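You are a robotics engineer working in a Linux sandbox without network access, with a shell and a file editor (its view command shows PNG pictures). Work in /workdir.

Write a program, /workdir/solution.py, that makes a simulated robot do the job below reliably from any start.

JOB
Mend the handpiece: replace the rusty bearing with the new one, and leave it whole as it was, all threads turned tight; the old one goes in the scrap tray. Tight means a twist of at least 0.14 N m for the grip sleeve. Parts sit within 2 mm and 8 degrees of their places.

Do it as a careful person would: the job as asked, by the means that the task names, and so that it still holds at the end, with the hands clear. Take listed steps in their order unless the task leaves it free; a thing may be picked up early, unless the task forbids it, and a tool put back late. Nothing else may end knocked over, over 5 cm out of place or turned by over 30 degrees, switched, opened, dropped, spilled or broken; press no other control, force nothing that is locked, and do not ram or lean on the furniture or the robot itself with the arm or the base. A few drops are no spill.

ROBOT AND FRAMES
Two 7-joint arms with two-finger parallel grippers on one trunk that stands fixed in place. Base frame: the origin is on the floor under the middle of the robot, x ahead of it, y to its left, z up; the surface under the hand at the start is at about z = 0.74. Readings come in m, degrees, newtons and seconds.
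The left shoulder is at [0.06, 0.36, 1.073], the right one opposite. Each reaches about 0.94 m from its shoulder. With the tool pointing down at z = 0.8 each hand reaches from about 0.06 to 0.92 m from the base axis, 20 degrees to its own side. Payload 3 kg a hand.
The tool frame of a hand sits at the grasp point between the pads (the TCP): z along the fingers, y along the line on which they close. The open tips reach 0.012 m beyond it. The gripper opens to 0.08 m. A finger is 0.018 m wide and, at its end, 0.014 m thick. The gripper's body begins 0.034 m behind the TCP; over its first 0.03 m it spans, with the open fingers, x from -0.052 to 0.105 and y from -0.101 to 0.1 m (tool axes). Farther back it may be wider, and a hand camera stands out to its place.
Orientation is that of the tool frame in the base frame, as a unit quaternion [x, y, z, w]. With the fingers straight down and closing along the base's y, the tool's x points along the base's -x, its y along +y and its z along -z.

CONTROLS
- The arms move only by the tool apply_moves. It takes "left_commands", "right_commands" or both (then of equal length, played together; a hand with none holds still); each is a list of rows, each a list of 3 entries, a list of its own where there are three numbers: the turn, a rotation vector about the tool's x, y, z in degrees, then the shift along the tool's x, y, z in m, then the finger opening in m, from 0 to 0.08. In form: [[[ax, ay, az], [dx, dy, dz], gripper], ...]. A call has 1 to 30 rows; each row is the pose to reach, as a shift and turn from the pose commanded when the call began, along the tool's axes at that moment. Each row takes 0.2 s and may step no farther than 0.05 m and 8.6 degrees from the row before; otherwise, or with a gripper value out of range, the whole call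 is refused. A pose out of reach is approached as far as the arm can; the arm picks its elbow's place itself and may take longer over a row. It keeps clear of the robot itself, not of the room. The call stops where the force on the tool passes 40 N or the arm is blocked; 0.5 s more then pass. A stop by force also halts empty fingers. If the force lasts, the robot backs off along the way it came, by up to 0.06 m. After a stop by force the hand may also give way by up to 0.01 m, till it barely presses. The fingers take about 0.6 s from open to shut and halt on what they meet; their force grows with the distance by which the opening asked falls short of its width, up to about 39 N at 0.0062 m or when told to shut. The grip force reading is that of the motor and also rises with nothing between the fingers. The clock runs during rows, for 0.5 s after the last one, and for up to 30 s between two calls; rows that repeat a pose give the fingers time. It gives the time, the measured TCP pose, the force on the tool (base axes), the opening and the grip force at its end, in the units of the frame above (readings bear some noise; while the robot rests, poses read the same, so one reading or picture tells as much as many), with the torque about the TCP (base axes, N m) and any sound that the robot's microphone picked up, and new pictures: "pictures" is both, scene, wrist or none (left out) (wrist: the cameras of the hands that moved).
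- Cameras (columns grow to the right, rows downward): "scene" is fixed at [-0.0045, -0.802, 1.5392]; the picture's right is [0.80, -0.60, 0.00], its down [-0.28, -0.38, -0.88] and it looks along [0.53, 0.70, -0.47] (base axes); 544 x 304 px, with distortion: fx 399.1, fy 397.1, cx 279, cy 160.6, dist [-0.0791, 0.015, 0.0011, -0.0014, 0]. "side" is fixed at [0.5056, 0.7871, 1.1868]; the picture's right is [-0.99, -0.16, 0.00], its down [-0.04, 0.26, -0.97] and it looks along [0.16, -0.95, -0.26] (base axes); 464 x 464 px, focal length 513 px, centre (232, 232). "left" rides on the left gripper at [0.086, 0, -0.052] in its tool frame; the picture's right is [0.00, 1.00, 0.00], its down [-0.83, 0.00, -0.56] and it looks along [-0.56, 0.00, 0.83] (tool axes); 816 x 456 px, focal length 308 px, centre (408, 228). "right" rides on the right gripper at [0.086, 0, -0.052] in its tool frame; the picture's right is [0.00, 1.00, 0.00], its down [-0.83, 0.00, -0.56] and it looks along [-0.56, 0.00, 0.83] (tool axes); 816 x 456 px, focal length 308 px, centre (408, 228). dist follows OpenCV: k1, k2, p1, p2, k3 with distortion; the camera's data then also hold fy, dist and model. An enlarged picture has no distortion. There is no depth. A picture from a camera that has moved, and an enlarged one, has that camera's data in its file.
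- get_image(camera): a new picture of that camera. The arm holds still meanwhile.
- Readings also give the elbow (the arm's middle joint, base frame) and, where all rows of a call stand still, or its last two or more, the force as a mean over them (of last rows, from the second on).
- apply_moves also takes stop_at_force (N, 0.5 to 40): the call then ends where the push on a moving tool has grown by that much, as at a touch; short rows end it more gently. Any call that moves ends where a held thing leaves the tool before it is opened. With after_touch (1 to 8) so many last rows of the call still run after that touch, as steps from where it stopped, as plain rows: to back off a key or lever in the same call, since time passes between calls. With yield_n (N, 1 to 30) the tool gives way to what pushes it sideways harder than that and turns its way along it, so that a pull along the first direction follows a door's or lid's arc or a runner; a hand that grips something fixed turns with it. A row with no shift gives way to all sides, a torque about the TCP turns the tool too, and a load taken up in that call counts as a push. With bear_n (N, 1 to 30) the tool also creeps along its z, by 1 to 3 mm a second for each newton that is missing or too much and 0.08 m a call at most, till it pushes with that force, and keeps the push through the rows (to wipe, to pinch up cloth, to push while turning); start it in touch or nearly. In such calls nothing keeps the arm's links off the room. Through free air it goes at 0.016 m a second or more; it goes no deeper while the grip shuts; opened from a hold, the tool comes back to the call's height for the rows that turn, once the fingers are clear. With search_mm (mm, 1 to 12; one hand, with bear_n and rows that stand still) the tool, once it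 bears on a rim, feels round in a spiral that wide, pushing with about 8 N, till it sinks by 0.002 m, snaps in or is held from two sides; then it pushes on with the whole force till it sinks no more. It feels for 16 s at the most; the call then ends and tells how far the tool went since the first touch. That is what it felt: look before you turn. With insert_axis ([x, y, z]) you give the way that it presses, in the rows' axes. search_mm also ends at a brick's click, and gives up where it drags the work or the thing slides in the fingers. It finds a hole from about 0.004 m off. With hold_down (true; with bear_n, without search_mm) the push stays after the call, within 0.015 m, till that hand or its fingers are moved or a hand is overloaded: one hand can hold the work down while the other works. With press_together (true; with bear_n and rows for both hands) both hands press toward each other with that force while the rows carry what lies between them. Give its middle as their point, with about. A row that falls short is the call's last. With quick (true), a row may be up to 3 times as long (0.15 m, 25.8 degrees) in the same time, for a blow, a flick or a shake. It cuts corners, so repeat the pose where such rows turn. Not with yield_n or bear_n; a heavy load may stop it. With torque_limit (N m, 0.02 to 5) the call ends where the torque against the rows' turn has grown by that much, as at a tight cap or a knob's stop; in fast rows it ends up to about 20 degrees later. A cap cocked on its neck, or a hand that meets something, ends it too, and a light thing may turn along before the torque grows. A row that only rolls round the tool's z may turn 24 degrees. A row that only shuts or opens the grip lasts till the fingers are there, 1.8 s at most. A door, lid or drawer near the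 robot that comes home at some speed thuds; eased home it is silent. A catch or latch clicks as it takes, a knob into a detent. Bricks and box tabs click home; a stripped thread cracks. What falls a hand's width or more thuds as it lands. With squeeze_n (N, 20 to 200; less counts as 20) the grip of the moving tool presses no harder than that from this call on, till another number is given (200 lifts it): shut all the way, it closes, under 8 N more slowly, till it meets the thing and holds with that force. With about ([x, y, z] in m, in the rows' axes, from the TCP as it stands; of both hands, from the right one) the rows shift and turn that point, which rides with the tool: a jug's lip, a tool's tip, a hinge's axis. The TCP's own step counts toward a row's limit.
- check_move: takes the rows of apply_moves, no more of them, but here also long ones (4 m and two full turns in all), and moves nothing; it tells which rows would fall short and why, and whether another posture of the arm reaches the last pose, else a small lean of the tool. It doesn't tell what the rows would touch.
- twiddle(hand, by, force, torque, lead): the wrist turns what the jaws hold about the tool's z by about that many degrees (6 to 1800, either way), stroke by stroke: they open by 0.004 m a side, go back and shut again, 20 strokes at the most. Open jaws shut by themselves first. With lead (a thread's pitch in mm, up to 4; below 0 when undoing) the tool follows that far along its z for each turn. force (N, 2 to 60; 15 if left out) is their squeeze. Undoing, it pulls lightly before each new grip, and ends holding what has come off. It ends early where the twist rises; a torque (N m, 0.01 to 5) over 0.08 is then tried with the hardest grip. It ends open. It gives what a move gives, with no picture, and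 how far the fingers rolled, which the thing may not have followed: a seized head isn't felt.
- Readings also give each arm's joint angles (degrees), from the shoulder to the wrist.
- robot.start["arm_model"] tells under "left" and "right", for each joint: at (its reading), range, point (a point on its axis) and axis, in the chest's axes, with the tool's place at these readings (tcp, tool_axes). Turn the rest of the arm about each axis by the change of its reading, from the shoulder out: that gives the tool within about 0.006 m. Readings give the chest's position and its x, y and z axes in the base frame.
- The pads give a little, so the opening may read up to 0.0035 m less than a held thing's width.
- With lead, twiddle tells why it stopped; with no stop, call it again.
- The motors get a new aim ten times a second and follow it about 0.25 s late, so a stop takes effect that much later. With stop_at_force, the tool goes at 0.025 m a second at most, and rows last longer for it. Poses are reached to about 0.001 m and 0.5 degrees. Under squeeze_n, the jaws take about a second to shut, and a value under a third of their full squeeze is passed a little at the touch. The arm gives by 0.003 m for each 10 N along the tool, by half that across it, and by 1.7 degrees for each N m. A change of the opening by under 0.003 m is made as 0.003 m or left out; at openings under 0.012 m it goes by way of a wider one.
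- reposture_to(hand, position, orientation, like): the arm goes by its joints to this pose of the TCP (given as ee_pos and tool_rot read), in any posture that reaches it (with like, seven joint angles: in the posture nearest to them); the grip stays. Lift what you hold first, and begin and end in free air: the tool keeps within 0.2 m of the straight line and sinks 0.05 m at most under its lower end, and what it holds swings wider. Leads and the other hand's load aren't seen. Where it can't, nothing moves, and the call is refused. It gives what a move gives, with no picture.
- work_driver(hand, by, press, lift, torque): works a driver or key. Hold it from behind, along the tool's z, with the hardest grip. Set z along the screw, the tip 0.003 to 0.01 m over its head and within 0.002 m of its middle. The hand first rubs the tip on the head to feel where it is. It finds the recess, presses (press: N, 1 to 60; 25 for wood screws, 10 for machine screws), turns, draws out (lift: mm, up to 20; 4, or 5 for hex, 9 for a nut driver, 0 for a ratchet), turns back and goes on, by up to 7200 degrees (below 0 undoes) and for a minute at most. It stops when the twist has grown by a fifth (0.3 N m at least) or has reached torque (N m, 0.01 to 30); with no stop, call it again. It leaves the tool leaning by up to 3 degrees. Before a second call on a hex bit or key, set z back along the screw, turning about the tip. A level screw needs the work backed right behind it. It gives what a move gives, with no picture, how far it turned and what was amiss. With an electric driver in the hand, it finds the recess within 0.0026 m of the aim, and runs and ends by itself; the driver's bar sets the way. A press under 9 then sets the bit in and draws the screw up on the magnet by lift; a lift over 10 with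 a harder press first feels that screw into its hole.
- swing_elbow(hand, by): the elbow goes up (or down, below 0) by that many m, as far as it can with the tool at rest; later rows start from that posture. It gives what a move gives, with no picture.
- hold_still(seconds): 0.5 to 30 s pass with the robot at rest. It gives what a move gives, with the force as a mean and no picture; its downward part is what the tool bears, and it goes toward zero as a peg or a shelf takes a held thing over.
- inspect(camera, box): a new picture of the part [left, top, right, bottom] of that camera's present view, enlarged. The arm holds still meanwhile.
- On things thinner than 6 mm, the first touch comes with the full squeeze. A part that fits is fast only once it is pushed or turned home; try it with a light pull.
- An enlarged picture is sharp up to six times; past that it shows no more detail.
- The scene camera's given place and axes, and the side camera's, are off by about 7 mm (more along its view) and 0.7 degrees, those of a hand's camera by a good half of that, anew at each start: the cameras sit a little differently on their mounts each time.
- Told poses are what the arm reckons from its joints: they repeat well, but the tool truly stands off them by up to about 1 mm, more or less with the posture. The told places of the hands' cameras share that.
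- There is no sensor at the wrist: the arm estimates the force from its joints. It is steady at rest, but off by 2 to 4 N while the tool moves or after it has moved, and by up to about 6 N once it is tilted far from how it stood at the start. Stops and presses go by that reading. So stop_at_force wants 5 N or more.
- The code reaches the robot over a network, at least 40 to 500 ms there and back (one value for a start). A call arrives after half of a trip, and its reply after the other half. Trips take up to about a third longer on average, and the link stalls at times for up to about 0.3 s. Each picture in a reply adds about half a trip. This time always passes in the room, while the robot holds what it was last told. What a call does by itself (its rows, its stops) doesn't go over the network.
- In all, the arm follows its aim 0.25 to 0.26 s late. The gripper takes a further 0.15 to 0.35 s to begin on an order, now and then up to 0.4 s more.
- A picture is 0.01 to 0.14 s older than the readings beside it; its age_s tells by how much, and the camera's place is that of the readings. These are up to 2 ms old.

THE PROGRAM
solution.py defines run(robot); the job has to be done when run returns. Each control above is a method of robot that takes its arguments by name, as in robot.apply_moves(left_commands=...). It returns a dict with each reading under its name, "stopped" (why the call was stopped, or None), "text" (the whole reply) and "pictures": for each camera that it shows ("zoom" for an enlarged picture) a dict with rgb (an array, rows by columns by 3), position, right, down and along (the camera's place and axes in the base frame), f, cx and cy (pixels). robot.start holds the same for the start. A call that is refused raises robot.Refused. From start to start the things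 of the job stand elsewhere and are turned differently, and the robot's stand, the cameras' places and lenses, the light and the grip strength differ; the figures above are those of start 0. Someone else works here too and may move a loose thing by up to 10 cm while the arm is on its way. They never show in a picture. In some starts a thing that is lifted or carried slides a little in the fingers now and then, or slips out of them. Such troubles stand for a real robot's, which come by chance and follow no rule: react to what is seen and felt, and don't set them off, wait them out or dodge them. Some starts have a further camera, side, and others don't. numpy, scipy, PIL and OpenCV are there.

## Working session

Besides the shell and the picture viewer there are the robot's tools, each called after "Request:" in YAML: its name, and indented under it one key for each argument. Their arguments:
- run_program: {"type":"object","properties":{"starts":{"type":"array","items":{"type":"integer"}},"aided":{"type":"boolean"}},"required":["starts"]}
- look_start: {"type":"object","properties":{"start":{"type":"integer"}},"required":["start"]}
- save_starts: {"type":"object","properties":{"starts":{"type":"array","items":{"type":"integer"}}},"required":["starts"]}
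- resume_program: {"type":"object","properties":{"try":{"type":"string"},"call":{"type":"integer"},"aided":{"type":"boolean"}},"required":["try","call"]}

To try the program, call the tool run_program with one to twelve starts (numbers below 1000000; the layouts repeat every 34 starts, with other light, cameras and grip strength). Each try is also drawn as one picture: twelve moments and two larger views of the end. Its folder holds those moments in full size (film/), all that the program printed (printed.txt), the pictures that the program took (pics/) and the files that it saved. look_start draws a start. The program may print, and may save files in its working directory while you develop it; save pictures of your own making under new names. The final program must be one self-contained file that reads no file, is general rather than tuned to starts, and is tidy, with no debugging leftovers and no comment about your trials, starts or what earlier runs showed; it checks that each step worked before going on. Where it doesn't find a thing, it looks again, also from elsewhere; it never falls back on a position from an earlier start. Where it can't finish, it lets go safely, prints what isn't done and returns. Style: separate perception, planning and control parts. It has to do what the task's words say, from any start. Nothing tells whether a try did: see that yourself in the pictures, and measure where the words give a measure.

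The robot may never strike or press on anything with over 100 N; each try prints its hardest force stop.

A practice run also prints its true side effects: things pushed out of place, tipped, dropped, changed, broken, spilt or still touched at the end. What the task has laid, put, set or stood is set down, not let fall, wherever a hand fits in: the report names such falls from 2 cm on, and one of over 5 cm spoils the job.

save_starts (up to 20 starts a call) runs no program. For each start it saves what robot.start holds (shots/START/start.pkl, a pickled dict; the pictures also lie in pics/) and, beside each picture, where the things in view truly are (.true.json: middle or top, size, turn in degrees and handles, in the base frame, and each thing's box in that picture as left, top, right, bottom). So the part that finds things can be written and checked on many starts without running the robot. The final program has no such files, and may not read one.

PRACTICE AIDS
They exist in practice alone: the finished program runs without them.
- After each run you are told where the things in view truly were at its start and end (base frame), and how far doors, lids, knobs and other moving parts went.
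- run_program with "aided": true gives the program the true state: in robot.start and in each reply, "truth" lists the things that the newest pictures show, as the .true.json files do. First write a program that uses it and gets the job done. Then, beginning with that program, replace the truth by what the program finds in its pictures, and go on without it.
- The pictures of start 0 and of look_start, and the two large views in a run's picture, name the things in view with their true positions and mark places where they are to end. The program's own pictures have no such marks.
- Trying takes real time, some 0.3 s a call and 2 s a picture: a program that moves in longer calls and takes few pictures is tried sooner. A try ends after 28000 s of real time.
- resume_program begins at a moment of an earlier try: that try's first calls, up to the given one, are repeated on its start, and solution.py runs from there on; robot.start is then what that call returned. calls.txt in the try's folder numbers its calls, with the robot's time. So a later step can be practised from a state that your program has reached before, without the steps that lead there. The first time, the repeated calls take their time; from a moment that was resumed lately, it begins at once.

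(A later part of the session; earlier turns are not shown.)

```bash
cd /workdir && cat dev/src/40_plan.py
```

```text
# ======================================================================================
# Planning
# ======================================================================================

LOOKING_Z = 0.965
AMPLE_CLEARANCE = 0.015
LEAST_CLEARANCE = 0.002
TILTS = (0, 8, -8, 15, -15, 22, -22, 28, 34, -26, 41, 45, 48)
TILT_RANGE = (-28, 47)      # beyond this the camera or the back of the hand meets the table
DICE = np.random.default_rng(0)


@dataclass(frozen=True)
class Stance:
    """A pose of the tool: the heading of its camera side, and the tilt of the fingers toward that side."""
    p: np.ndarray
    azimuth: float
    tilt: float = 0.0

    @cached_property
    def pose(self):
        return Pose(self.p, turned(UP * self.azimuth) @ np.diag([1.0, -1, -1]) @ turned([0, self.tilt, 0]))

    def at_height(self, z):
        return replace(self, p=at_height(self.p, z))

    def raised(self, height):
        return self.at_height(self.p[2] + height)

    def bringing(self, tool_point, place):
        """The same orientation, with a point that rides on the tool brought to a place."""
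        return replace(self, p=place - self.pose.R @ tool_point)

    def swung(self, angle, axis):
        return Stance(axis + turned(UP * angle) @ (self.p - axis), self.azimuth + angle, self.tilt)

    def toward(self, other, share):
        return Stance(self.p + share * (other.p - self.p), self.azimuth + share * (other.azimuth - self.azimuth),
                      self.tilt + share * (other.tilt - self.tilt))

    def turn_to(self, other):
        return float(np.hypot(other.azimuth - self.azimuth, other.tilt - self.tilt))


def steps_through(stances, shift, turn=7.5):
    """Evenly paced stances that lead from the first one through the others, no step longer than a shift or a turn."""
    steps = []
    for start, end in zip(stances, stances[1:]):
        count = int(np.ceil(max(norm(end.p - start.p) / shift, start.turn_to(end) / turn, 1)))
        steps += [start.toward(end, step / count) for step in range(1, count + 1)]
    return steps


def hand_boxes(opening):
    """Lower and upper corners, in the tool frame, of the fingertips, fingers, palm, its back, and the camera."""
    tips, fingers = opening / 2 + 0.0145, opening / 2 + 0.028
    return np.array([[(-0.009, -tips, -0.006), (0.009, tips, 0.012)],
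                     [(-0.010, -fingers, -0.034), (0.010, fingers, -0.006)],
                     [(-0.022, -0.104, -0.125), (0.033, 0.104, -0.034)],
                     [(-0.054, -0.025, -0.085), (-0.022, 0.025, -0.044)],
                     [(0.033, -0.028, -0.105), (0.114, 0.028, -0.048)]])


def body_bottom(stance):
    """The height of the lowest point of the hand, leaving out the fingers."""
    return min(stance.pose.place(lattice(*box.T))[:, 2].min() for box in hand_boxes(0)[2:])


def tip_edge(tilt):
    """The lowest edge of the fingertips, in the tool frame."""
    return np.array([-0.009 * np.clip(tilt / 5, -1, 1), 0, 0.012])


def above_surface(stance, z):
    """The stance, raised as far as its fingertips need to stay over a height."""
    return stance.raised(max(0.0, z - stance.pose.place(tip_edge(stance.tilt))[2]))


def overlooking(stance, z):
    """The stance, raised till its camera has a clear view of something whose top is at a height."""
    stance = above_surface(stance, z + 0.018)
    return stance.raised(max(0.0, z + 0.07 - (stance.pose @ CAMERA_MOUNT).p[2]))


def is_hidden(target, stance, obstacles):
    """Whether some of a cloud of points stand between the hand's camera and a target."""
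    ray = (stance.pose @ CAMERA_MOUNT).p - target
    along = (obstacles - target) @ unit(ray)
    aside = np.linalg.norm(np.cross(obstacles - target, unit(ray)), axis=1)
    return bool(((along > 0.015) & (along < norm(ray)) & (aside < 0.009)).any())


def underside(stance, hold):
    """The height of the lowest point of the hand, or of a part that has slid in it as far as it can."""
    return min(body_bottom(stance), stance.p[2] - 0.015 - (hold.part.shape.length if hold else 0))


def passing(stance, hold):
    """The stance, raised till the hand and what it holds can pass over the handpiece."""
    return stance.raised(max(0.0, HANDPIECE_TOP + 0.015 - underside(stance, None), CONE_TOP + 0.006 - underside(stance, hold)))


def hovering(stance, hold):
    """The stance, raised till the hand and what it holds are over any part that stands on the table."""
    return stance.raised(max(0.0, TABLE_Z + SLEEVE.shape.length + 0.005 - underside(stance, hold)))


def is_close(start, goal):
    return norm((goal.p - start.p)[:2]) < 0.008 and start.turn_to(goal) < 8


def route(start, goal, hold):
    """Waypoints up from one stance and across to above another.  Long turns are made with the hand upright."""
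    if is_close(start, goal):
        return [stance.at_height(max(start.p[2], goal.p[2])) for stance in (start, goal)]
    lowest = max(passing(stance.at_height(TABLE_Z), hold).p[2] for stance in (start, goal))
    first, last = start.at_height(max(lowest, start.p[2])), goal.at_height(max(lowest, goal.p[2]))
    if abs(last.azimuth - first.azimuth) < 30 or max(abs(first.tilt), abs(last.tilt)) < 20:
        return [first, last]
    return [first, Stance(first.toward(last, abs(first.tilt) / 150).p, first.azimuth),
            Stance(last.toward(first, abs(last.tilt) / 150).p, last.azimuth), last]


class Limb:
    """What an arm can reach, and where its links then are."""
    UPPER_ARM, FOREARM, STRETCH, GIRTH = 0.327, 0.393, 0.708, 0.06

    def __init__(self, side, start):
        model = start['arm_model'][side]
        self.shoulder = np.array(start['chest position']) + np.array(model['point'][1]) @ np.array(start['chest axes'])
        self.sign = 1 if side == 'left' else -1
        self.roll_range = model['range'][6]
        self.missed = []        # stances that the arm has failed to get to

    def azimuth_at(self, point, roll):
        """The hand's azimuth over a point, for an angle of the arm's last joint."""
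        return heading(point - self.shoulder) + 180 + self.sign * roll

    def roll_for(self, point, azimuth):
        middle = np.mean(self.roll_range)
        return middle + self.sign * wrapped(azimuth - self.azimuth_at(point, middle))

    def azimuth_range(self, point, spare=0.0):
        low, high = self.roll_range
        return sorted(self.azimuth_at(point, roll) for roll in (low + 14 + spare, high - 14 - spare))

    def azimuths(self, point, liked, spare=0.0):
        """Azimuths that the hand can take over a point, the nearest to a liked one first."""
        low, high = self.azimuth_range(point, spare)
        return sorted(np.arange(low, high + 1, 10), key=lambda azimuth: abs(azimuth - liked))

    def nearest_over(self, place, farthest, z):
        outward = at_height(place - self.shoulder, 0)
        return at_height(self.shoulder + unit(outward) * np.clip(norm(outward), 0.35, farthest), z)

    def wrist(self, pose):
        flange = pose.p - 0.207 * pose.axis
        outward = flange - self.shoulder
        return flange - 0.088 * unit(outward - pose.axis * (outward @ pose.axis))

    def reaches(self, stance):
        if any(norm((stance.p - other.p)[:2]) < 0.015 and stance.turn_to(other) < 15 for other in self.missed):
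            return False
        return norm(self.wrist(stance.pose) - self.shoulder) < self.STRETCH

    def drawn_in(self, stance):
        """The stance, drawn toward the shoulder as far as it takes to bring it within reach."""
        wrist = self.wrist(stance.pose) - self.shoulder
        excess = norm(wrist[:2]) - np.sqrt(self.STRETCH ** 2 - wrist[2] ** 2)
        return replace(stance, p=stance.p - max(excess, 0.0) * unit(at_height(wrist, 0)))

    def path(self, stances):
        """Steps for free travel from the first stance through the others, all of them within reach."""
        return steps_through([stances[0], *map(self.drawn_in, steps_through(stances, 0.03))], 0.04, 8.0)

    def links(self, pose):
        """Middles of spheres that cover the wrist and the forearm, with the elbow up."""
        wrist = self.wrist(pose)
        inward, distance = unit(self.shoulder - wrist), norm(self.shoulder - wrist)
        along = (self.FOREARM ** 2 - self.UPPER_ARM ** 2 + distance ** 2) / (2 * distance)
        rise = np.sqrt(max(self.FOREARM ** 2 - along ** 2, 0))
        forearm = along * inward + rise * unit(UP - inward * inward[2])
        spine, aside = wrist + np.outer(np.linspace(0, 1, 9), forearm), 0.06 * unit(np.cross(forearm, pose.axis))
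        return np.vstack([pose.p - np.outer([0.15, 0.19, 0.23], pose.axis), spine - aside, spine, spine + aside])

    def clearance(self, stance, opening, obstacles):
        """The least distance from the hand and forearm to a cloud of points; below zero if the stance is not to be had."""
        if not self.reaches(stance) or body_bottom(stance) < TABLE_Z + 0.004:
            return -1.0
        boxes = hand_boxes(opening)
        beyond = abs(stance.pose.local(obstacles)[:, None] - boxes.mean(1)) - (boxes[:, 1] - boxes[:, 0]) / 2
        to_hand = (np.linalg.norm(np.maximum(beyond, 0), axis=2) + np.minimum(beyond.max(2), 0)).min()
        return min(to_hand, cdist(obstacles, self.links(stance.pose)).min() - self.GIRTH)


def box_points(pose, size, hollow=False):
    length, width, height = size
    points = lattice(np.linspace(-length / 2, length / 2, 13), np.linspace(-width / 2, width / 2, 11),
                     np.linspace(height, 0, int(height / 0.02) + 2))
    on_rim = (abs(points[:, :2]) > np.array([length, width]) / 2 - MM).any(1)
    return pose.place(points[on_rim] if hollow else points)


def column_points(pose, radius, length):
    ring = np.array([radius * towards(angle) for angle in range(0, 360, 45)])
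    return pose.place((ring[:, None] + np.outer(np.linspace(0, length, int(length / 0.012) + 2), UP)).reshape(-1, 3))


def part_points(part, pose):
    return column_points(pose, part.shape.radius, part.shape.length)


def stray_points(patch):
    return box_points(patch.pose, (patch.length, patch.width, np.clip(patch.length, 0.02, 0.055)), hollow=True)


@dataclass
class Bench:
    """What is known of the things on the table."""
    plate: Pose
    card: Pose
    tray: Pose
    block: Pose
    floor_plan: TopView
    mounted: dict                                   # the height of each part that is on the handpiece
    loose: dict = field(default_factory=dict)       # the pose of each part that rests off the handpiece

    def bodies(self, without=None, handpiece=True):
        """A cloud of points for each known thing."""
        clouds = [box_points(self.plate, PLATE_SIZE), box_points(self.plate, CLAMP_SIZE, hollow=True),
                  self.plate.place(CLAMP_SCREW), box_points(self.tray, TRAY_SIZE, hollow=True),
                  box_points(self.block, BLOCK_SIZE)]
        if handpiece:
            clouds += [column_points(self.plate, radius, top - TABLE_Z) for radius, top in BARE_HANDPIECE]
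            clouds += [part_points(part, Pose(at_height(self.plate.p, z))) for part, z in self.mounted.items()]
        if self.card is not None:
            across = span(CARD_SIZE[0] / 2 + 0.006, 0.018)
            sheet = lattice([0], across, np.linspace(0, CARD_SIZE[2], 20))
            sheet += np.outer(sheet[:, 2], [np.tan(np.radians(CARD_LEAN)), 0, 0])
            clouds.append(self.card.place(np.vstack([sheet, lattice([CARD_SIZE[1]], across, [0])])))
        return clouds + [part_points(part, pose) for part, pose in self.loose.items() if part is not without]

    def obstacles(self, without=None, handpiece=True, strays=(), floor=TABLE_Z):
        """All points that stand higher than the surface on which the hand is to work."""
        points = np.vstack(self.bodies(without, handpiece) + [stray_points(patch) for patch in strays])
        return points[points[:, 2] > floor + 0.0015]

    def around(self, part, strays=()):
        """The obstacles to taking a loose part."""
        return self.obstacles(part, strays=strays, floor=floor_under(part, self.loose[part]))

    def surfaces(self):
        """Pose, size and height of what a part may come to rest on, besides the table."""
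        return [(self.plate, CLAMP_SIZE, TABLE_Z + CLAMP_SIZE[2]), (self.plate, PLATE_SIZE, TABLE_Z + PLATE_SIZE[2]),
                (self.tray, TRAY_SIZE, TRAY_FLOOR), (self.block, BLOCK_SIZE, TABLE_Z + BLOCK_SIZE[2])]

    def level_under(self, place):
        """The height of the surface under a point, leaving out what stands well above it."""
        for pose, size, z in self.surfaces():
            if z < place[2] + 0.008 and (abs(pose.local(place))[:2] < np.array(size[:2]) / 2).all():
                return z
        return TABLE_Z

    def settled(self, part, pose):
        """The pose in which a part rests that is seen about as in a given one.  The bur may lie across a step."""
        shape, middle = part.shape, pose.place(part.shape.middle)
        if part is not BUR:
            return shape.resting(pose, self.level_under(at_height(middle, shape.lowest(pose))))
        if pose.is_upright:
            return pose
        spine = np.outer(np.linspace(0, shape.length, 40), UP)
        least = np.interp(spine[:, 2], *shape.outside.T[::-1]) + [self.level_under(point) for point in pose.place(spine)]
        poses = [shape.lying(middle, heading(pose.axis), slope) for slope in span(20, 1)]
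        return min((pose.raised((least - pose.place(spine)[:, 2]).max()) for pose in poses),
                   key=lambda pose: pose.place(BUR_BAND)[2])

    def bur_in_block(self):
        return Pose(self.block.place(HOLE_PLACES[1]) - HOLE_DEPTH * UP)

    def in_tray(self, part):
        return part in self.loose and self.level_under(self.loose[part].place(part.shape.middle)) == TRAY_FLOOR

    def nooks(self, near):
        """Places on the fixture, in the tray and on the block, the nearest first."""
        places = [at_height(place, z) for pose, (length, width, _), z in self.surfaces()
                  for place in pose.place(lattice(np.linspace(-0.4, 0.4, 1 + round(length / 0.033)) * length,
                                                  np.linspace(-0.4, 0.4, 1 + round(width / 0.033)) * width, [0]))]
        return sorted((place for place in places if norm((place - self.plate.p)[:2]) > 0.02),
                      key=lambda place: norm(place - near))

    def free_spots(self, limb, strays):
        """Bare places on the table, first those near the fixture that have room all round and are in easy reach."""
        plan = self.floor_plan
        spots = plan.points[::5, ::5].reshape(-1, 3)
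        bare = plan.cell * cv2.distanceTransform(plan.table.astype(np.uint8), cv2.DIST_L2, 3)[::5, ::5].ravel()
        room = np.minimum(bare, cdist(spots[:, :2], self.obstacles(strays=strays)[:, :2]).min(1))
        stretch = np.linalg.norm((spots - limb.shoulder)[:, :2], axis=1)
        cost = (np.linalg.norm(spots - self.plate.p, axis=1) + 4 * np.maximum(0.085 - room, 0)
                + 3 * np.maximum(abs(stretch - 0.52) - 0.1, 0))
        return [spots[index] for index in cost.argsort() if room[index] > 0.035]


def rank_stances(limb, candidates, opening, obstacles, least=LEAST_CLEARANCE, sweep=lambda stance: [stance]):
    """The candidates with ample room in their order, then the tighter ones by their room.

    `sweep` gives the stances that the hand will pass through when it works from a candidate.
    """
    tight = []
    for stance in candidates:
        room = min(limb.clearance(passed, opening, obstacles) for passed in sweep(stance))
        if room >= AMPLE_CLEARANCE:
            yield stance
        elif room >= least:
            tight.append((round(-room / (2 * MM)), len(tight), stance))
    yield from (stance for *_, stance in sorted(tight))


def stances_over(limb, place, tilts, liked_roll=0.0, spare_roll=0.0):
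    """Stances with the TCP at a place: by the order of the tilts, then by nearness to a roll of the wrist."""
    azimuths = limb.azimuths(place, limb.azimuth_at(place, liked_roll), spare_roll)
    return [Stance(place, azimuth, tilt) for tilt in tilts for azimuth in azimuths]


def lookouts(limb, part, pose, stance, obstacles):
    """Stances just over a resting part from which the camera sees it, the most like a given one first."""
    middle, top = pose.place(part.shape.middle), part_points(part, pose)[:, 2].max()
    others = [Stance(middle, azimuth) for azimuth in limb.azimuths(middle, stance.azimuth)]
    candidates = (overlooking(other, top).raised(rise) for rise in (0, 0.04, 0.08) for other in (stance, *others))
    return (lookout for lookout in candidates if not is_hidden(middle, lookout, obstacles)
            and limb.clearance(lookout, part.opening, obstacles) > LEAST_CLEARANCE)


def is_deep(part, height):
    """Whether the end of the spindle keeps upright fingers from getting down to a bearing at a height."""
    return part in BEARINGS and height + part.grip < LOWEST_TCP_OVER_SPINDLE - 0.0015


def lean_left(hold):
    """How far a held part still leans when the hand, down at the table, has stood it up as far as it can."""
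    return np.inf if hold.askew else abs(hold.tilt - np.clip(hold.tilt, *TILT_RANGE))


def anchor(part, pose):
    """The point of a resting part at which the fingers take it."""
    return pose.place((part.grip if pose.is_upright else part.waist) * UP)


def floor_under(part, pose):
    """The height of the surface on which a part rests, where the fingers take it."""
    return part.shape.lowest(pose) if pose.is_upright else anchor(part, pose)[2] - part.shape.radius


def pad_point(tilt, height):
    """The middle of the pads' level chord at a height over their lowest edge, in the tool frame."""
    cos, sin, _ = towards(abs(tilt))
    inset = min(0.009, height / max(2 * sin, 1e-6))
    return np.array([np.sign(tilt) * (inset - 0.009), 0, 0.012 - (height - inset * sin) / cos])


@dataclass(frozen=True)
class Grasp:
    """A way of taking a resting part.  `shift` and `offset` move the hand off it, along and across the pads."""
    part: Part
    pose: Pose
    azimuth: float
    tilt: float
    shift: float = 0.0
    offset: float = 0.0
    spare: float = SPARE_OPENING

    @cached_property
    def stance(self):
        place = anchor(self.part, self.pose) + turned(self.azimuth * UP) @ (self.shift, self.offset, 0)
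        stance = Stance(place, self.azimuth, self.tilt)
        if self.pose.is_upright:
            return above_surface(stance, floor_under(self.part, self.pose) + 0.001)
        return stance.bringing(pad_point(self.tilt, min(self.part.shape.radius, 0.01)), place)

    @property
    def skew(self):
        """How far the fingers are turned off the axis of a lying part."""
        return 0.0 if self.pose.is_upright else wrapped(2 * (self.azimuth - heading(self.pose.axis))) / 2

    @property
    def opening(self):
        part, (cos, sin, _) = self.part, towards(abs(self.skew))
        by_sides = (part.width + 0.03 * sin) / max(cos, 1e-6)
        by_ends = part.width * cos + 2 * max(part.waist, part.shape.length - part.waist) * sin
        return min(by_sides, by_ends) + 2 * abs(self.offset) + self.spare

    @property
    def hold(self):
        squared = self.pose.swung(turned(self.skew * UP), anchor(self.part, self.pose))
        hold = Hold.of(self.part, self.stance.pose, squared)
        return replace(hold, foot=hold.foot * (1, 0, 1), askew=abs(self.skew) > 1)

    def room(self, limb, obstacles):
        return limb.clearance(self.stance, self.opening, obstacles) if self.opening <= 0.08 else -1.0

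    def following(self, pose):
        """The same grasp for the part in a slightly different pose; None if the pose is quite another."""
        if angle_between(pose.axis, self.pose.axis) > 20:
            return None
        turn = 0 if pose.is_upright else wrapped(heading(pose.axis) - heading(self.pose.axis))
        return replace(self, pose=pose, azimuth=self.azimuth + turn)


def stance_of(grasp):
    return [grasp.stance]


def square_grasps(limb, part, pose, tilts, liked_roll=0.0):
    """Grasps that take a resting part by its middle and square to its axis."""
    if pose.is_upright:
        azimuths = limb.azimuths(pose.p, limb.azimuth_at(pose.p, liked_roll))
    else:
        low, high = limb.azimuth_range(pose.p)
        azimuths = [azimuth for azimuth in heading(pose.axis) + span(720, 180) if low < azimuth < high]
    return [Grasp(part, pose, azimuth, tilt) for tilt in tilts for azimuth in azimuths]


def good_grasps(limb, part, pose, liked_roll=0.0):
    """Grasps from which a resting part can be fitted or stood up at once, the best first."""
    if pose.is_upright:
        return square_grasps(limb, part, pose, [0], liked_roll)
    return sorted((grasp for grasp in square_grasps(limb, part, pose, TILTS)
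                   if grasp.hold.is_sound or lean_left(grasp.hold) <= part.righting),
                  key=lambda grasp: lean_left(grasp.hold))


def odd_grasps(limb, part, pose, obstacles):
    """Grasps of any kind for a part in a tight place, the best first.  The best of random ones are improved."""
    azimuths = limb.azimuth_range(pose.p)

    def grasp_at(dials):
        azimuth, tilt = (np.interp(dial, (-1, 1), limits) for dial, limits in zip(dials, (azimuths, TILT_RANGE)))
        return Grasp(part, pose, azimuth, tilt, 0.006 * dials[2], 0.025 * dials[3] ** 3, spare=0.007)

    def merit(dials):
        grasp = grasp_at(dials)
        oddness = 0.1 * abs(grasp.offset) + 0.15 * abs(grasp.shift) + 0.00002 * (abs(grasp.skew) + abs(grasp.tilt))
        return min(grasp.room(limb, obstacles), 0.008) - oddness

    found = []
    for draws in DICE.uniform(-1, 1, (10, 120, 4)):
        best = max(draws, key=merit)
        for _ in range(5):
            best = max([best, *np.clip(DICE.normal(best, (0.04, 0.15, 0.3, 0.2), (12, 4)), -1, 1)], key=merit)
        found.append(best)
    return [grasp for grasp in map(grasp_at, sorted(found, key=merit, reverse=True))
            if grasp.room(limb, obstacles) > LEAST_CLEARANCE / 2]


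def ways_to_take(limb, part, pose, obstacles, liked_roll):
    """All grasps for a resting part that have room, the best first."""
    for grasps in (good_grasps(limb, part, pose, liked_roll), square_grasps(limb, part, pose, TILTS, liked_roll)):
        yield from islice(rank_stances(limb, grasps, part.opening, obstacles, 0.004, stance_of), 25)
    yield from odd_grasps(limb, part, pose, obstacles)


def placing(hold, spot, azimuth, tilt):
    """The stance in which the held part touches a surface at a spot, and the pose in which it will rest there."""
    shape, stance = hold.part.shape, Stance(spot, azimuth, tilt)
    stands = abs(tilt - hold.tilt) < hold.part.righting + 8
    stance = stance.bringing(hold.foot if stands else hold.pose.place(shape.middle), spot)
    held = stance.pose @ hold.pose
    stance = above_surface(stance.raised(spot[2] - shape.lowest(held)), spot[2])
    return stance, Pose(spot) if stands else shape.lying(spot, heading(held.axis), shape.slopes[-1])


def placing_tilt(hold):
    """The hand's tilt for setting a part down: upright if it will come to stand, else as flat as can be."""
    wanted = hold.tilt
    if lean_left(hold) > hold.part.righting + 2:
        wanted += (90 + hold.part.shape.slopes[-1]) * (1 if hold.tilt < 10 else -1)
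    spot = at_height(UP, TABLE_Z)
    return next(tilt for tilt in np.linspace(np.clip(wanted, -35, 50), 0, 51)
                if body_bottom(placing(hold, spot, 0, tilt)[0]) > TABLE_Z + 0.006)


def table_landings(bench, limb, taker, hold, liked_roll, strays):
    """Ways of setting a held part down with ample room: the stance, the spot, and good stances for a taker there."""
    part, tilt, obstacles = hold.part, placing_tilt(hold), bench.obstacles(strays=strays)
    for spot in bench.free_spots(taker, strays):
        for azimuth in limb.azimuths(spot, limb.azimuth_at(spot, liked_roll)):
            stance, resting = placing(hold, spot, azimuth, tilt)
            if limb.clearance(stance, part.opening, obstacles) >= AMPLE_CLEARANCE:
                takes = list(islice((grasp.stance for grasp in good_grasps(taker, part, resting)
                                     if grasp.room(taker, obstacles) >= AMPLE_CLEARANCE), 3))
                if takes:
                    yield stance, spot, takes
                if resting.is_upright:
                    break


def tray_landings(bench, limb, hold, liked_roll):
    """Stances for laying a held part in the tray, the best first."""
    spots = [at_height(spot, TRAY_FLOOR)
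             for spot in bench.tray.place(sorted(lattice(span(0.02, 0.01), span(0.01, 0.01), [0]), key=norm))]
    candidates = (placing(hold, spot, stance.azimuth, tilt)[0]
                  for tilt in TILTS for spot in spots for stance in stances_over(limb, spot, [tilt], liked_roll))
    return rank_stances(limb, candidates, hold.part.opening, bench.obstacles(floor=TRAY_FLOOR))
```

```bash
cd /workdir && sed -n 298,352p dev/src/60_job.py; cat dev/src/50_control.py
```

```text
        candidates = [other for other in stances_over(self.arm.limb, stance.p + 0.03 * UP, TILTS, self.arm.roll)
                      if 60 < abs(other.azimuth - stance.azimuth) < 110]
        return self.first_in_reach(self.arm, rank_stances(self.arm.limb, candidates, part.opening, self.bench.obstacles(part)))

    def look_closely(self, part, stance):
        """Place a resting part from just over a stance.  Returns the plane in which its axis is seen."""
        arm, pose = self.arm, self.bench.loose[part]
        lookout = self.first_in_reach(arm, lookouts(arm.limb, part, pose, stance, self.bench.obstacles(part)))
        arm.travel(lookout or overlooking(stance, part_points(part, pose)[:, 2].max()))
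        if not self.sees_resting(part, pose, 0.006):
            raise Trouble(f'the {part.name} does not rest where it should')
        return sight_plane(self.bench.loose[part], arm.pose)

    def pick_up(self, part, arm):
        """Take a resting part with an arm or, if that cannot get at it, with the other."""
        grasp = needed(self.choose_grasp(part, (arm, self.other(arm))), f'the {part.name} cannot be got at')
        arm = self.arm
        arm.set_jaws(grasp.opening)
        arm.travel(hovering(grasp.stance, None))
        strays = self.glance(grasp.stance.p)
        grasp = (strays and self.choose_grasp(part, [arm], strays)) or grasp
        aside = self.stance_aside(part, grasp.stance) if part is BUR and grasp.pose.is_upright else None
        planes = [self.look_closely(part, lookout) for lookout in (aside, grasp.stance) if lookout]
        if aside and norm(np.cross(*planes)) > 0.5:
            self.bench.loose[part] = set_in_planes(self.bench.loose[part], part.waist, planes)
        grasp = grasp.following(self.bench.loose[part])
        if grasp is None or grasp.room(arm.limb, self.bench.around(part)) < LEAST_CLEARANCE / 2:
            grasp = needed(self.choose_grasp(part, [arm]), f'the {part.name} cannot be got at')
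        self.grip(grasp.stance, grasp.opening, grasp.hold)
        del self.bench.loose[part]
        arm.move(arm.stance.raised(0.025), speed=0.005 if part is BUR else 0.01)
        self.check_hold()

    def spot_on_table(self, taker, strays=()):
        """A stance and a spot for setting the held part down where an arm can take it well, or None."""
        arm = self.arm
        for stance, spot, takes in islice(table_landings(self.bench, arm.limb, taker.limb, arm.hold, self.liked_roll, strays), 80):
            if arm.can_reach(stance) and (taker is not arm or any(map(arm.can_reach, takes))):
                return stance, spot
        return None

    def land(self, stance, spot):
        """Lower the held part onto a spot by feel, let go, and see that it rests there."""
        arm, part = self.arm, self.arm.hold.part
        stance, resting = placing(arm.hold, spot, stance.azimuth, stance.tilt)
        arm.travel(stance.raised(0.004))
        arm.feel_down(stance.raised(-0.0015), 3)
        self.let_go()
        self.bench.loose[part] = resting
        self.look_closely(part, arm.stance)

    def set_down(self, taker):
        """Put the held part on a bare spot, standing if it can be, where an arm can take it well."""
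        arm, strays = self.arm, []
        for _ in range(3):


# ======================================================================================
# Control
# ======================================================================================

class Trouble(Exception):
    """A step did not work."""


class DeadEnd(Trouble):
    """A step did not work, and trying it again will not help."""


class Arm:
    """One arm with its gripper and camera."""
    GIVE = 0.00055      # how far the hand yields upright for each newton

    def __init__(self, robot, side):
        self.robot, self.side = robot, side
        self.limb = Limb(side, robot.start)
        self.first_picture = robot.start['pictures'][side]
        self.read(robot.start)
        self.trust_reading()
        self.opening = min(self.width, 0.08)
        self.hold = None
        self.mount_error, self.mount_support = measure_mount(self.first_picture, self.width)
        self.table_tint = table_tint(View(self.first_picture, self.mount_error))

    def call(self, control, **arguments):
        try:
            return getattr(self.robot, control)(**arguments)
        except self.robot.Refused as refusal:
            raise Trouble(f'a call for the {self.side} arm was refused: {refusal}') from refusal

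    # Readings

    def read(self, reply):
        self.pose = Pose(np.array(reply[f'{self.side}_ee_pos']),
                         Rotation.from_quat(reply[f'{self.side}_tool_rot']).as_matrix())
        self.width = reply[f'{self.side}_width']
        self.roll = reply[f'{self.side}_joint angles'][6]
        self.stopped = reply['stopped']
        self.clicked = any(line.startswith('heard') and 'snap' in line for line in reply['text'].splitlines())
        self.fell_short = 'out of reach' in reply['text']

    def trust_reading(self):
        """Rows count from the pose last commanded, which is not told; take the measured pose for it."""
        self.aim, self.aim_doubt, self.turn_doubt = self.pose, 1.0, 1.0

    @property
    def stance(self):
        by_joint = self.limb.azimuth_at(self.aim.p, self.roll)
        azimuth = by_joint + wrapped(heading(self.aim.R[:, 1]) + 90 - by_joint)
        tilt = np.degrees(np.arctan2(self.aim.R[2, 0], -self.aim.R[2, 2]))
        return Stance(self.aim.p, azimuth, float(tilt))

    @property
    def lag(self):
        """How far the hand stands above its aim."""
        return self.pose.p[2] - self.aim.p[2]

    @property
    def is_loaded(self):
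        return self.hold is not None and self.opening == 0 and self.width > 0.0012

    def is_at(self, stance):
        return norm(self.pose.p - stance.p) < 0.005 and norm(turn_of(self.pose.R.T @ stance.pose.R)) < 3

    # Pictures

    def view_of(self, picture):
        view = View(picture, self.mount_error)
        view.table_tint = self.table_tint
        for block in FINGER_BLOCKS:
            for corners in on_both_fingers(block, self.width):
                view.cover(view.tool.place(corners))
        return view

    def picture(self):
        return self.call('get_image', camera=self.side)['pictures'][self.side]

    def look(self):
        return self.view_of(self.picture())

    def zoom(self, point, size):
        """An enlarged picture that shows a field of the given size round a point."""
        whole = self.first_picture
        frame = np.array(np.shape(whole['rgb'])[1::-1], float)
        local = (self.pose @ CAMERA_MOUNT).local(point)
        scale = whole['f'] / max(local[2], 0.02)
        half = frame / 2 * np.clip(scale * size / frame[1], 1 / 6, 0.95)
        middle = np.clip(scale * local[:2] + (whole['cx'], whole['cy']), half, frame - half)
        box = [int(round(edge)) for edge in (*(middle - half), *(middle + half))]
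        return self.view_of(self.call('inspect', camera=self.side, box=box)['pictures']['zoom'])

    def check_mount(self):
        """Measure the camera's place again, against the present background, unless it is sure already."""
        if self.mount_support < 0.8 and self.opening > 0:
            error, support = measure_mount(self.picture(), self.width)
            if support > self.mount_support:
                self.mount_error, self.mount_support = error, support

    # Motion

    def commands(self, poses):
        rows, turn = [], np.zeros(3)
        for step in (self.aim.inverse() @ pose for pose in poses):
            short = turn_of(step.R)
            turn = short if norm(short - turn) < 180 else short - 360 * unit(short)
            rows.append([turn.tolist(), step.p.tolist(), self.opening])
        return {f'{self.side}_commands': rows}

    def can_reach(self, *stances):
        """Ask the robot whether the hand can travel to the first of the stances and go on through the others."""
        steps = self.limb.path([self.stance, *route(self.stance, stances[0], self.hold)])
        rows = steps[::-(1 + len(steps) // 16)][::-1] + list(stances)
        return 'fall short' not in self.call('check_move', **self.commands([stance.pose for stance in rows]))['text']

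    def play(self, stances, free=True):
        """Send stances as rows.  After a move through free air the reading mends the reckoned aim."""
        gap = turn_of(self.aim.R.T @ stances[0].pose.R)
        shares = np.linspace(0, 1, int(np.ceil(norm(gap) / 8.3)) + 1)[1:-1]
        poses = [Pose(self.aim.p, self.aim.R @ turned(gap * share)) for share in shares]
        poses += [stance.pose for stance in stances]
        for first in range(0, len(poses), 30):
            start, rows = self.aim, poses[first:first + 30]
            self.read(self.call('apply_moves', **self.commands(rows)))
            if self.stopped or self.fell_short:
                self.trust_reading()
                if self.stopped:
                    raise Trouble(f'the {self.side} hand was stopped: {self.stopped}')
                return
            self.aim = rows[-1]
            self.aim_doubt += (norm(self.aim.p - start.p) / 0.1) ** 2 * (self.turn_doubt + 0.05) + 0.02
            self.turn_doubt += 0.02
            if free:
                self.aim_doubt /= self.aim_doubt + 1
                self.turn_doubt /= self.turn_doubt + 1
                self.aim = Pose(self.aim.p + self.aim_doubt * (self.pose.p - self.aim.p),
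                                self.aim.R @ turned(self.turn_doubt * turn_of(self.aim.R.T @ self.pose.R)))

    def move(self, *stances, speed=0.03, free=True):
        self.play(steps_through([self.stance, *stances], speed), free)

    def rise(self):
        self.move(passing(self.stance, self.hold), speed=0.015)

    def cross_to(self, goal):
        """Go up and across to above a stance."""
        for _ in range(2):
            steps = self.limb.path([self.stance, *route(self.stance, goal, self.hold)])
            self.play(steps)
            if self.is_at(steps[-1]):
                return
        self.limb.missed.append(goal)
        raise Trouble(f'the {self.side} hand cannot get over {goal.p.round(3)}')

    def travel(self, goal):
        """Go up, across and down to a stance, slowly at the end.  A stance that it fails to get to is noted."""
        if not is_close(self.stance, goal):
            self.cross_to(goal)
        if self.aim.p[2] > goal.p[2] + 0.012:
            way = [self.stance, goal.at_height(self.aim.p[2]), goal.raised(0.01)]
            steps = self.limb.path(way) + steps_through([way[-1], goal], 0.004)
        else:
            steps = steps_through([self.stance, *route(self.stance, goal, self.hold), goal], 0.015)
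        try:
            self.play(steps)
            if not self.is_at(goal):
                self.move(goal, speed=0.004)
            if not self.is_at(goal):
                raise Trouble(f'the {self.side} hand cannot get to {goal.p.round(3)}')
        except Trouble:
            if self.hold is None:
                self.limb.missed.append(goal)
            raise

    def settle(self, goal, tolerance=0.0003):
        """Come to a stance exactly; small wiggles get the joints over their friction."""
        self.travel(goal)
        for wiggle in range(6):
            error = goal.p - self.pose.p
            if norm(error[:2]) < tolerance and abs(error[2]) < 0.0006:
                return
            self.play([replace(goal, p=goal.p + MM * (towards(137 * wiggle) + 2 * UP)), goal, goal])

    def set_jaws(self, opening):
        """Open to a width, or shut with the whole force if it is 0."""
        if opening != self.opening:
            self.opening = opening
            self.play([self.stance] * 4, free=False)

    def feel_down(self, stance, force, step=0.0015):
        """Go down in short steps till the hand is at a stance or a catch snaps (True), or it bears with a force."""
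        for _ in range(int((self.aim.p[2] - stance.p[2] + force * self.GIVE) / step) + 4):
            if self.pose.p[2] < stance.p[2] + 0.0005:
                return True
            if self.lag > force * self.GIVE:
                break
            self.play([stance.at_height(self.aim.p[2] - step)] * 2, free=False)
            if self.clicked:
                return True
        return False

    def relax(self):
        """Stop pushing or pulling."""
        self.move(self.stance.at_height(self.pose.p[2]), speed=0.004, free=False)

    def wring(self, stance, axis, swing, end_z, pitch):
        """Turn to and fro about the spindle while the aim moves to a height, by `pitch` for each degree turned.

        The turning uses up most of the friction of a tight fit, so the part does not slide in the fingers.
        """
        quarter = np.linspace(0, swing, int(np.ceil(swing / 8)) + 1)
        angles = np.concatenate([quarter[1:], quarter[-2::-1], -quarter[1:], -quarter[-2::-1]])
        start_z = self.aim.p[2]
        angles = np.tile(angles, 1 + int(abs(end_z - start_z) / (4 * swing * pitch)))
        heights = np.linspace(start_z, end_z, len(angles) + 1)[1:]
        self.play([stance.swung(angle, axis).at_height(z) for angle, z in zip(angles, heights)], free=False)

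    def twiddle_until(self, news, **options):
        """Turn the held part on its thread, stroke by stroke.  Returns whether it ended with the awaited news."""
        for _ in range(4):
            self.read(self.call('twiddle', hand=self.side, force=30, **options))
            self.trust_reading()
            self.opening = 0.0 if self.width < self.hold.part.width + 0.001 else min(self.width, 0.08)
            if news in (self.stopped or ''):
                return True
        return False
```

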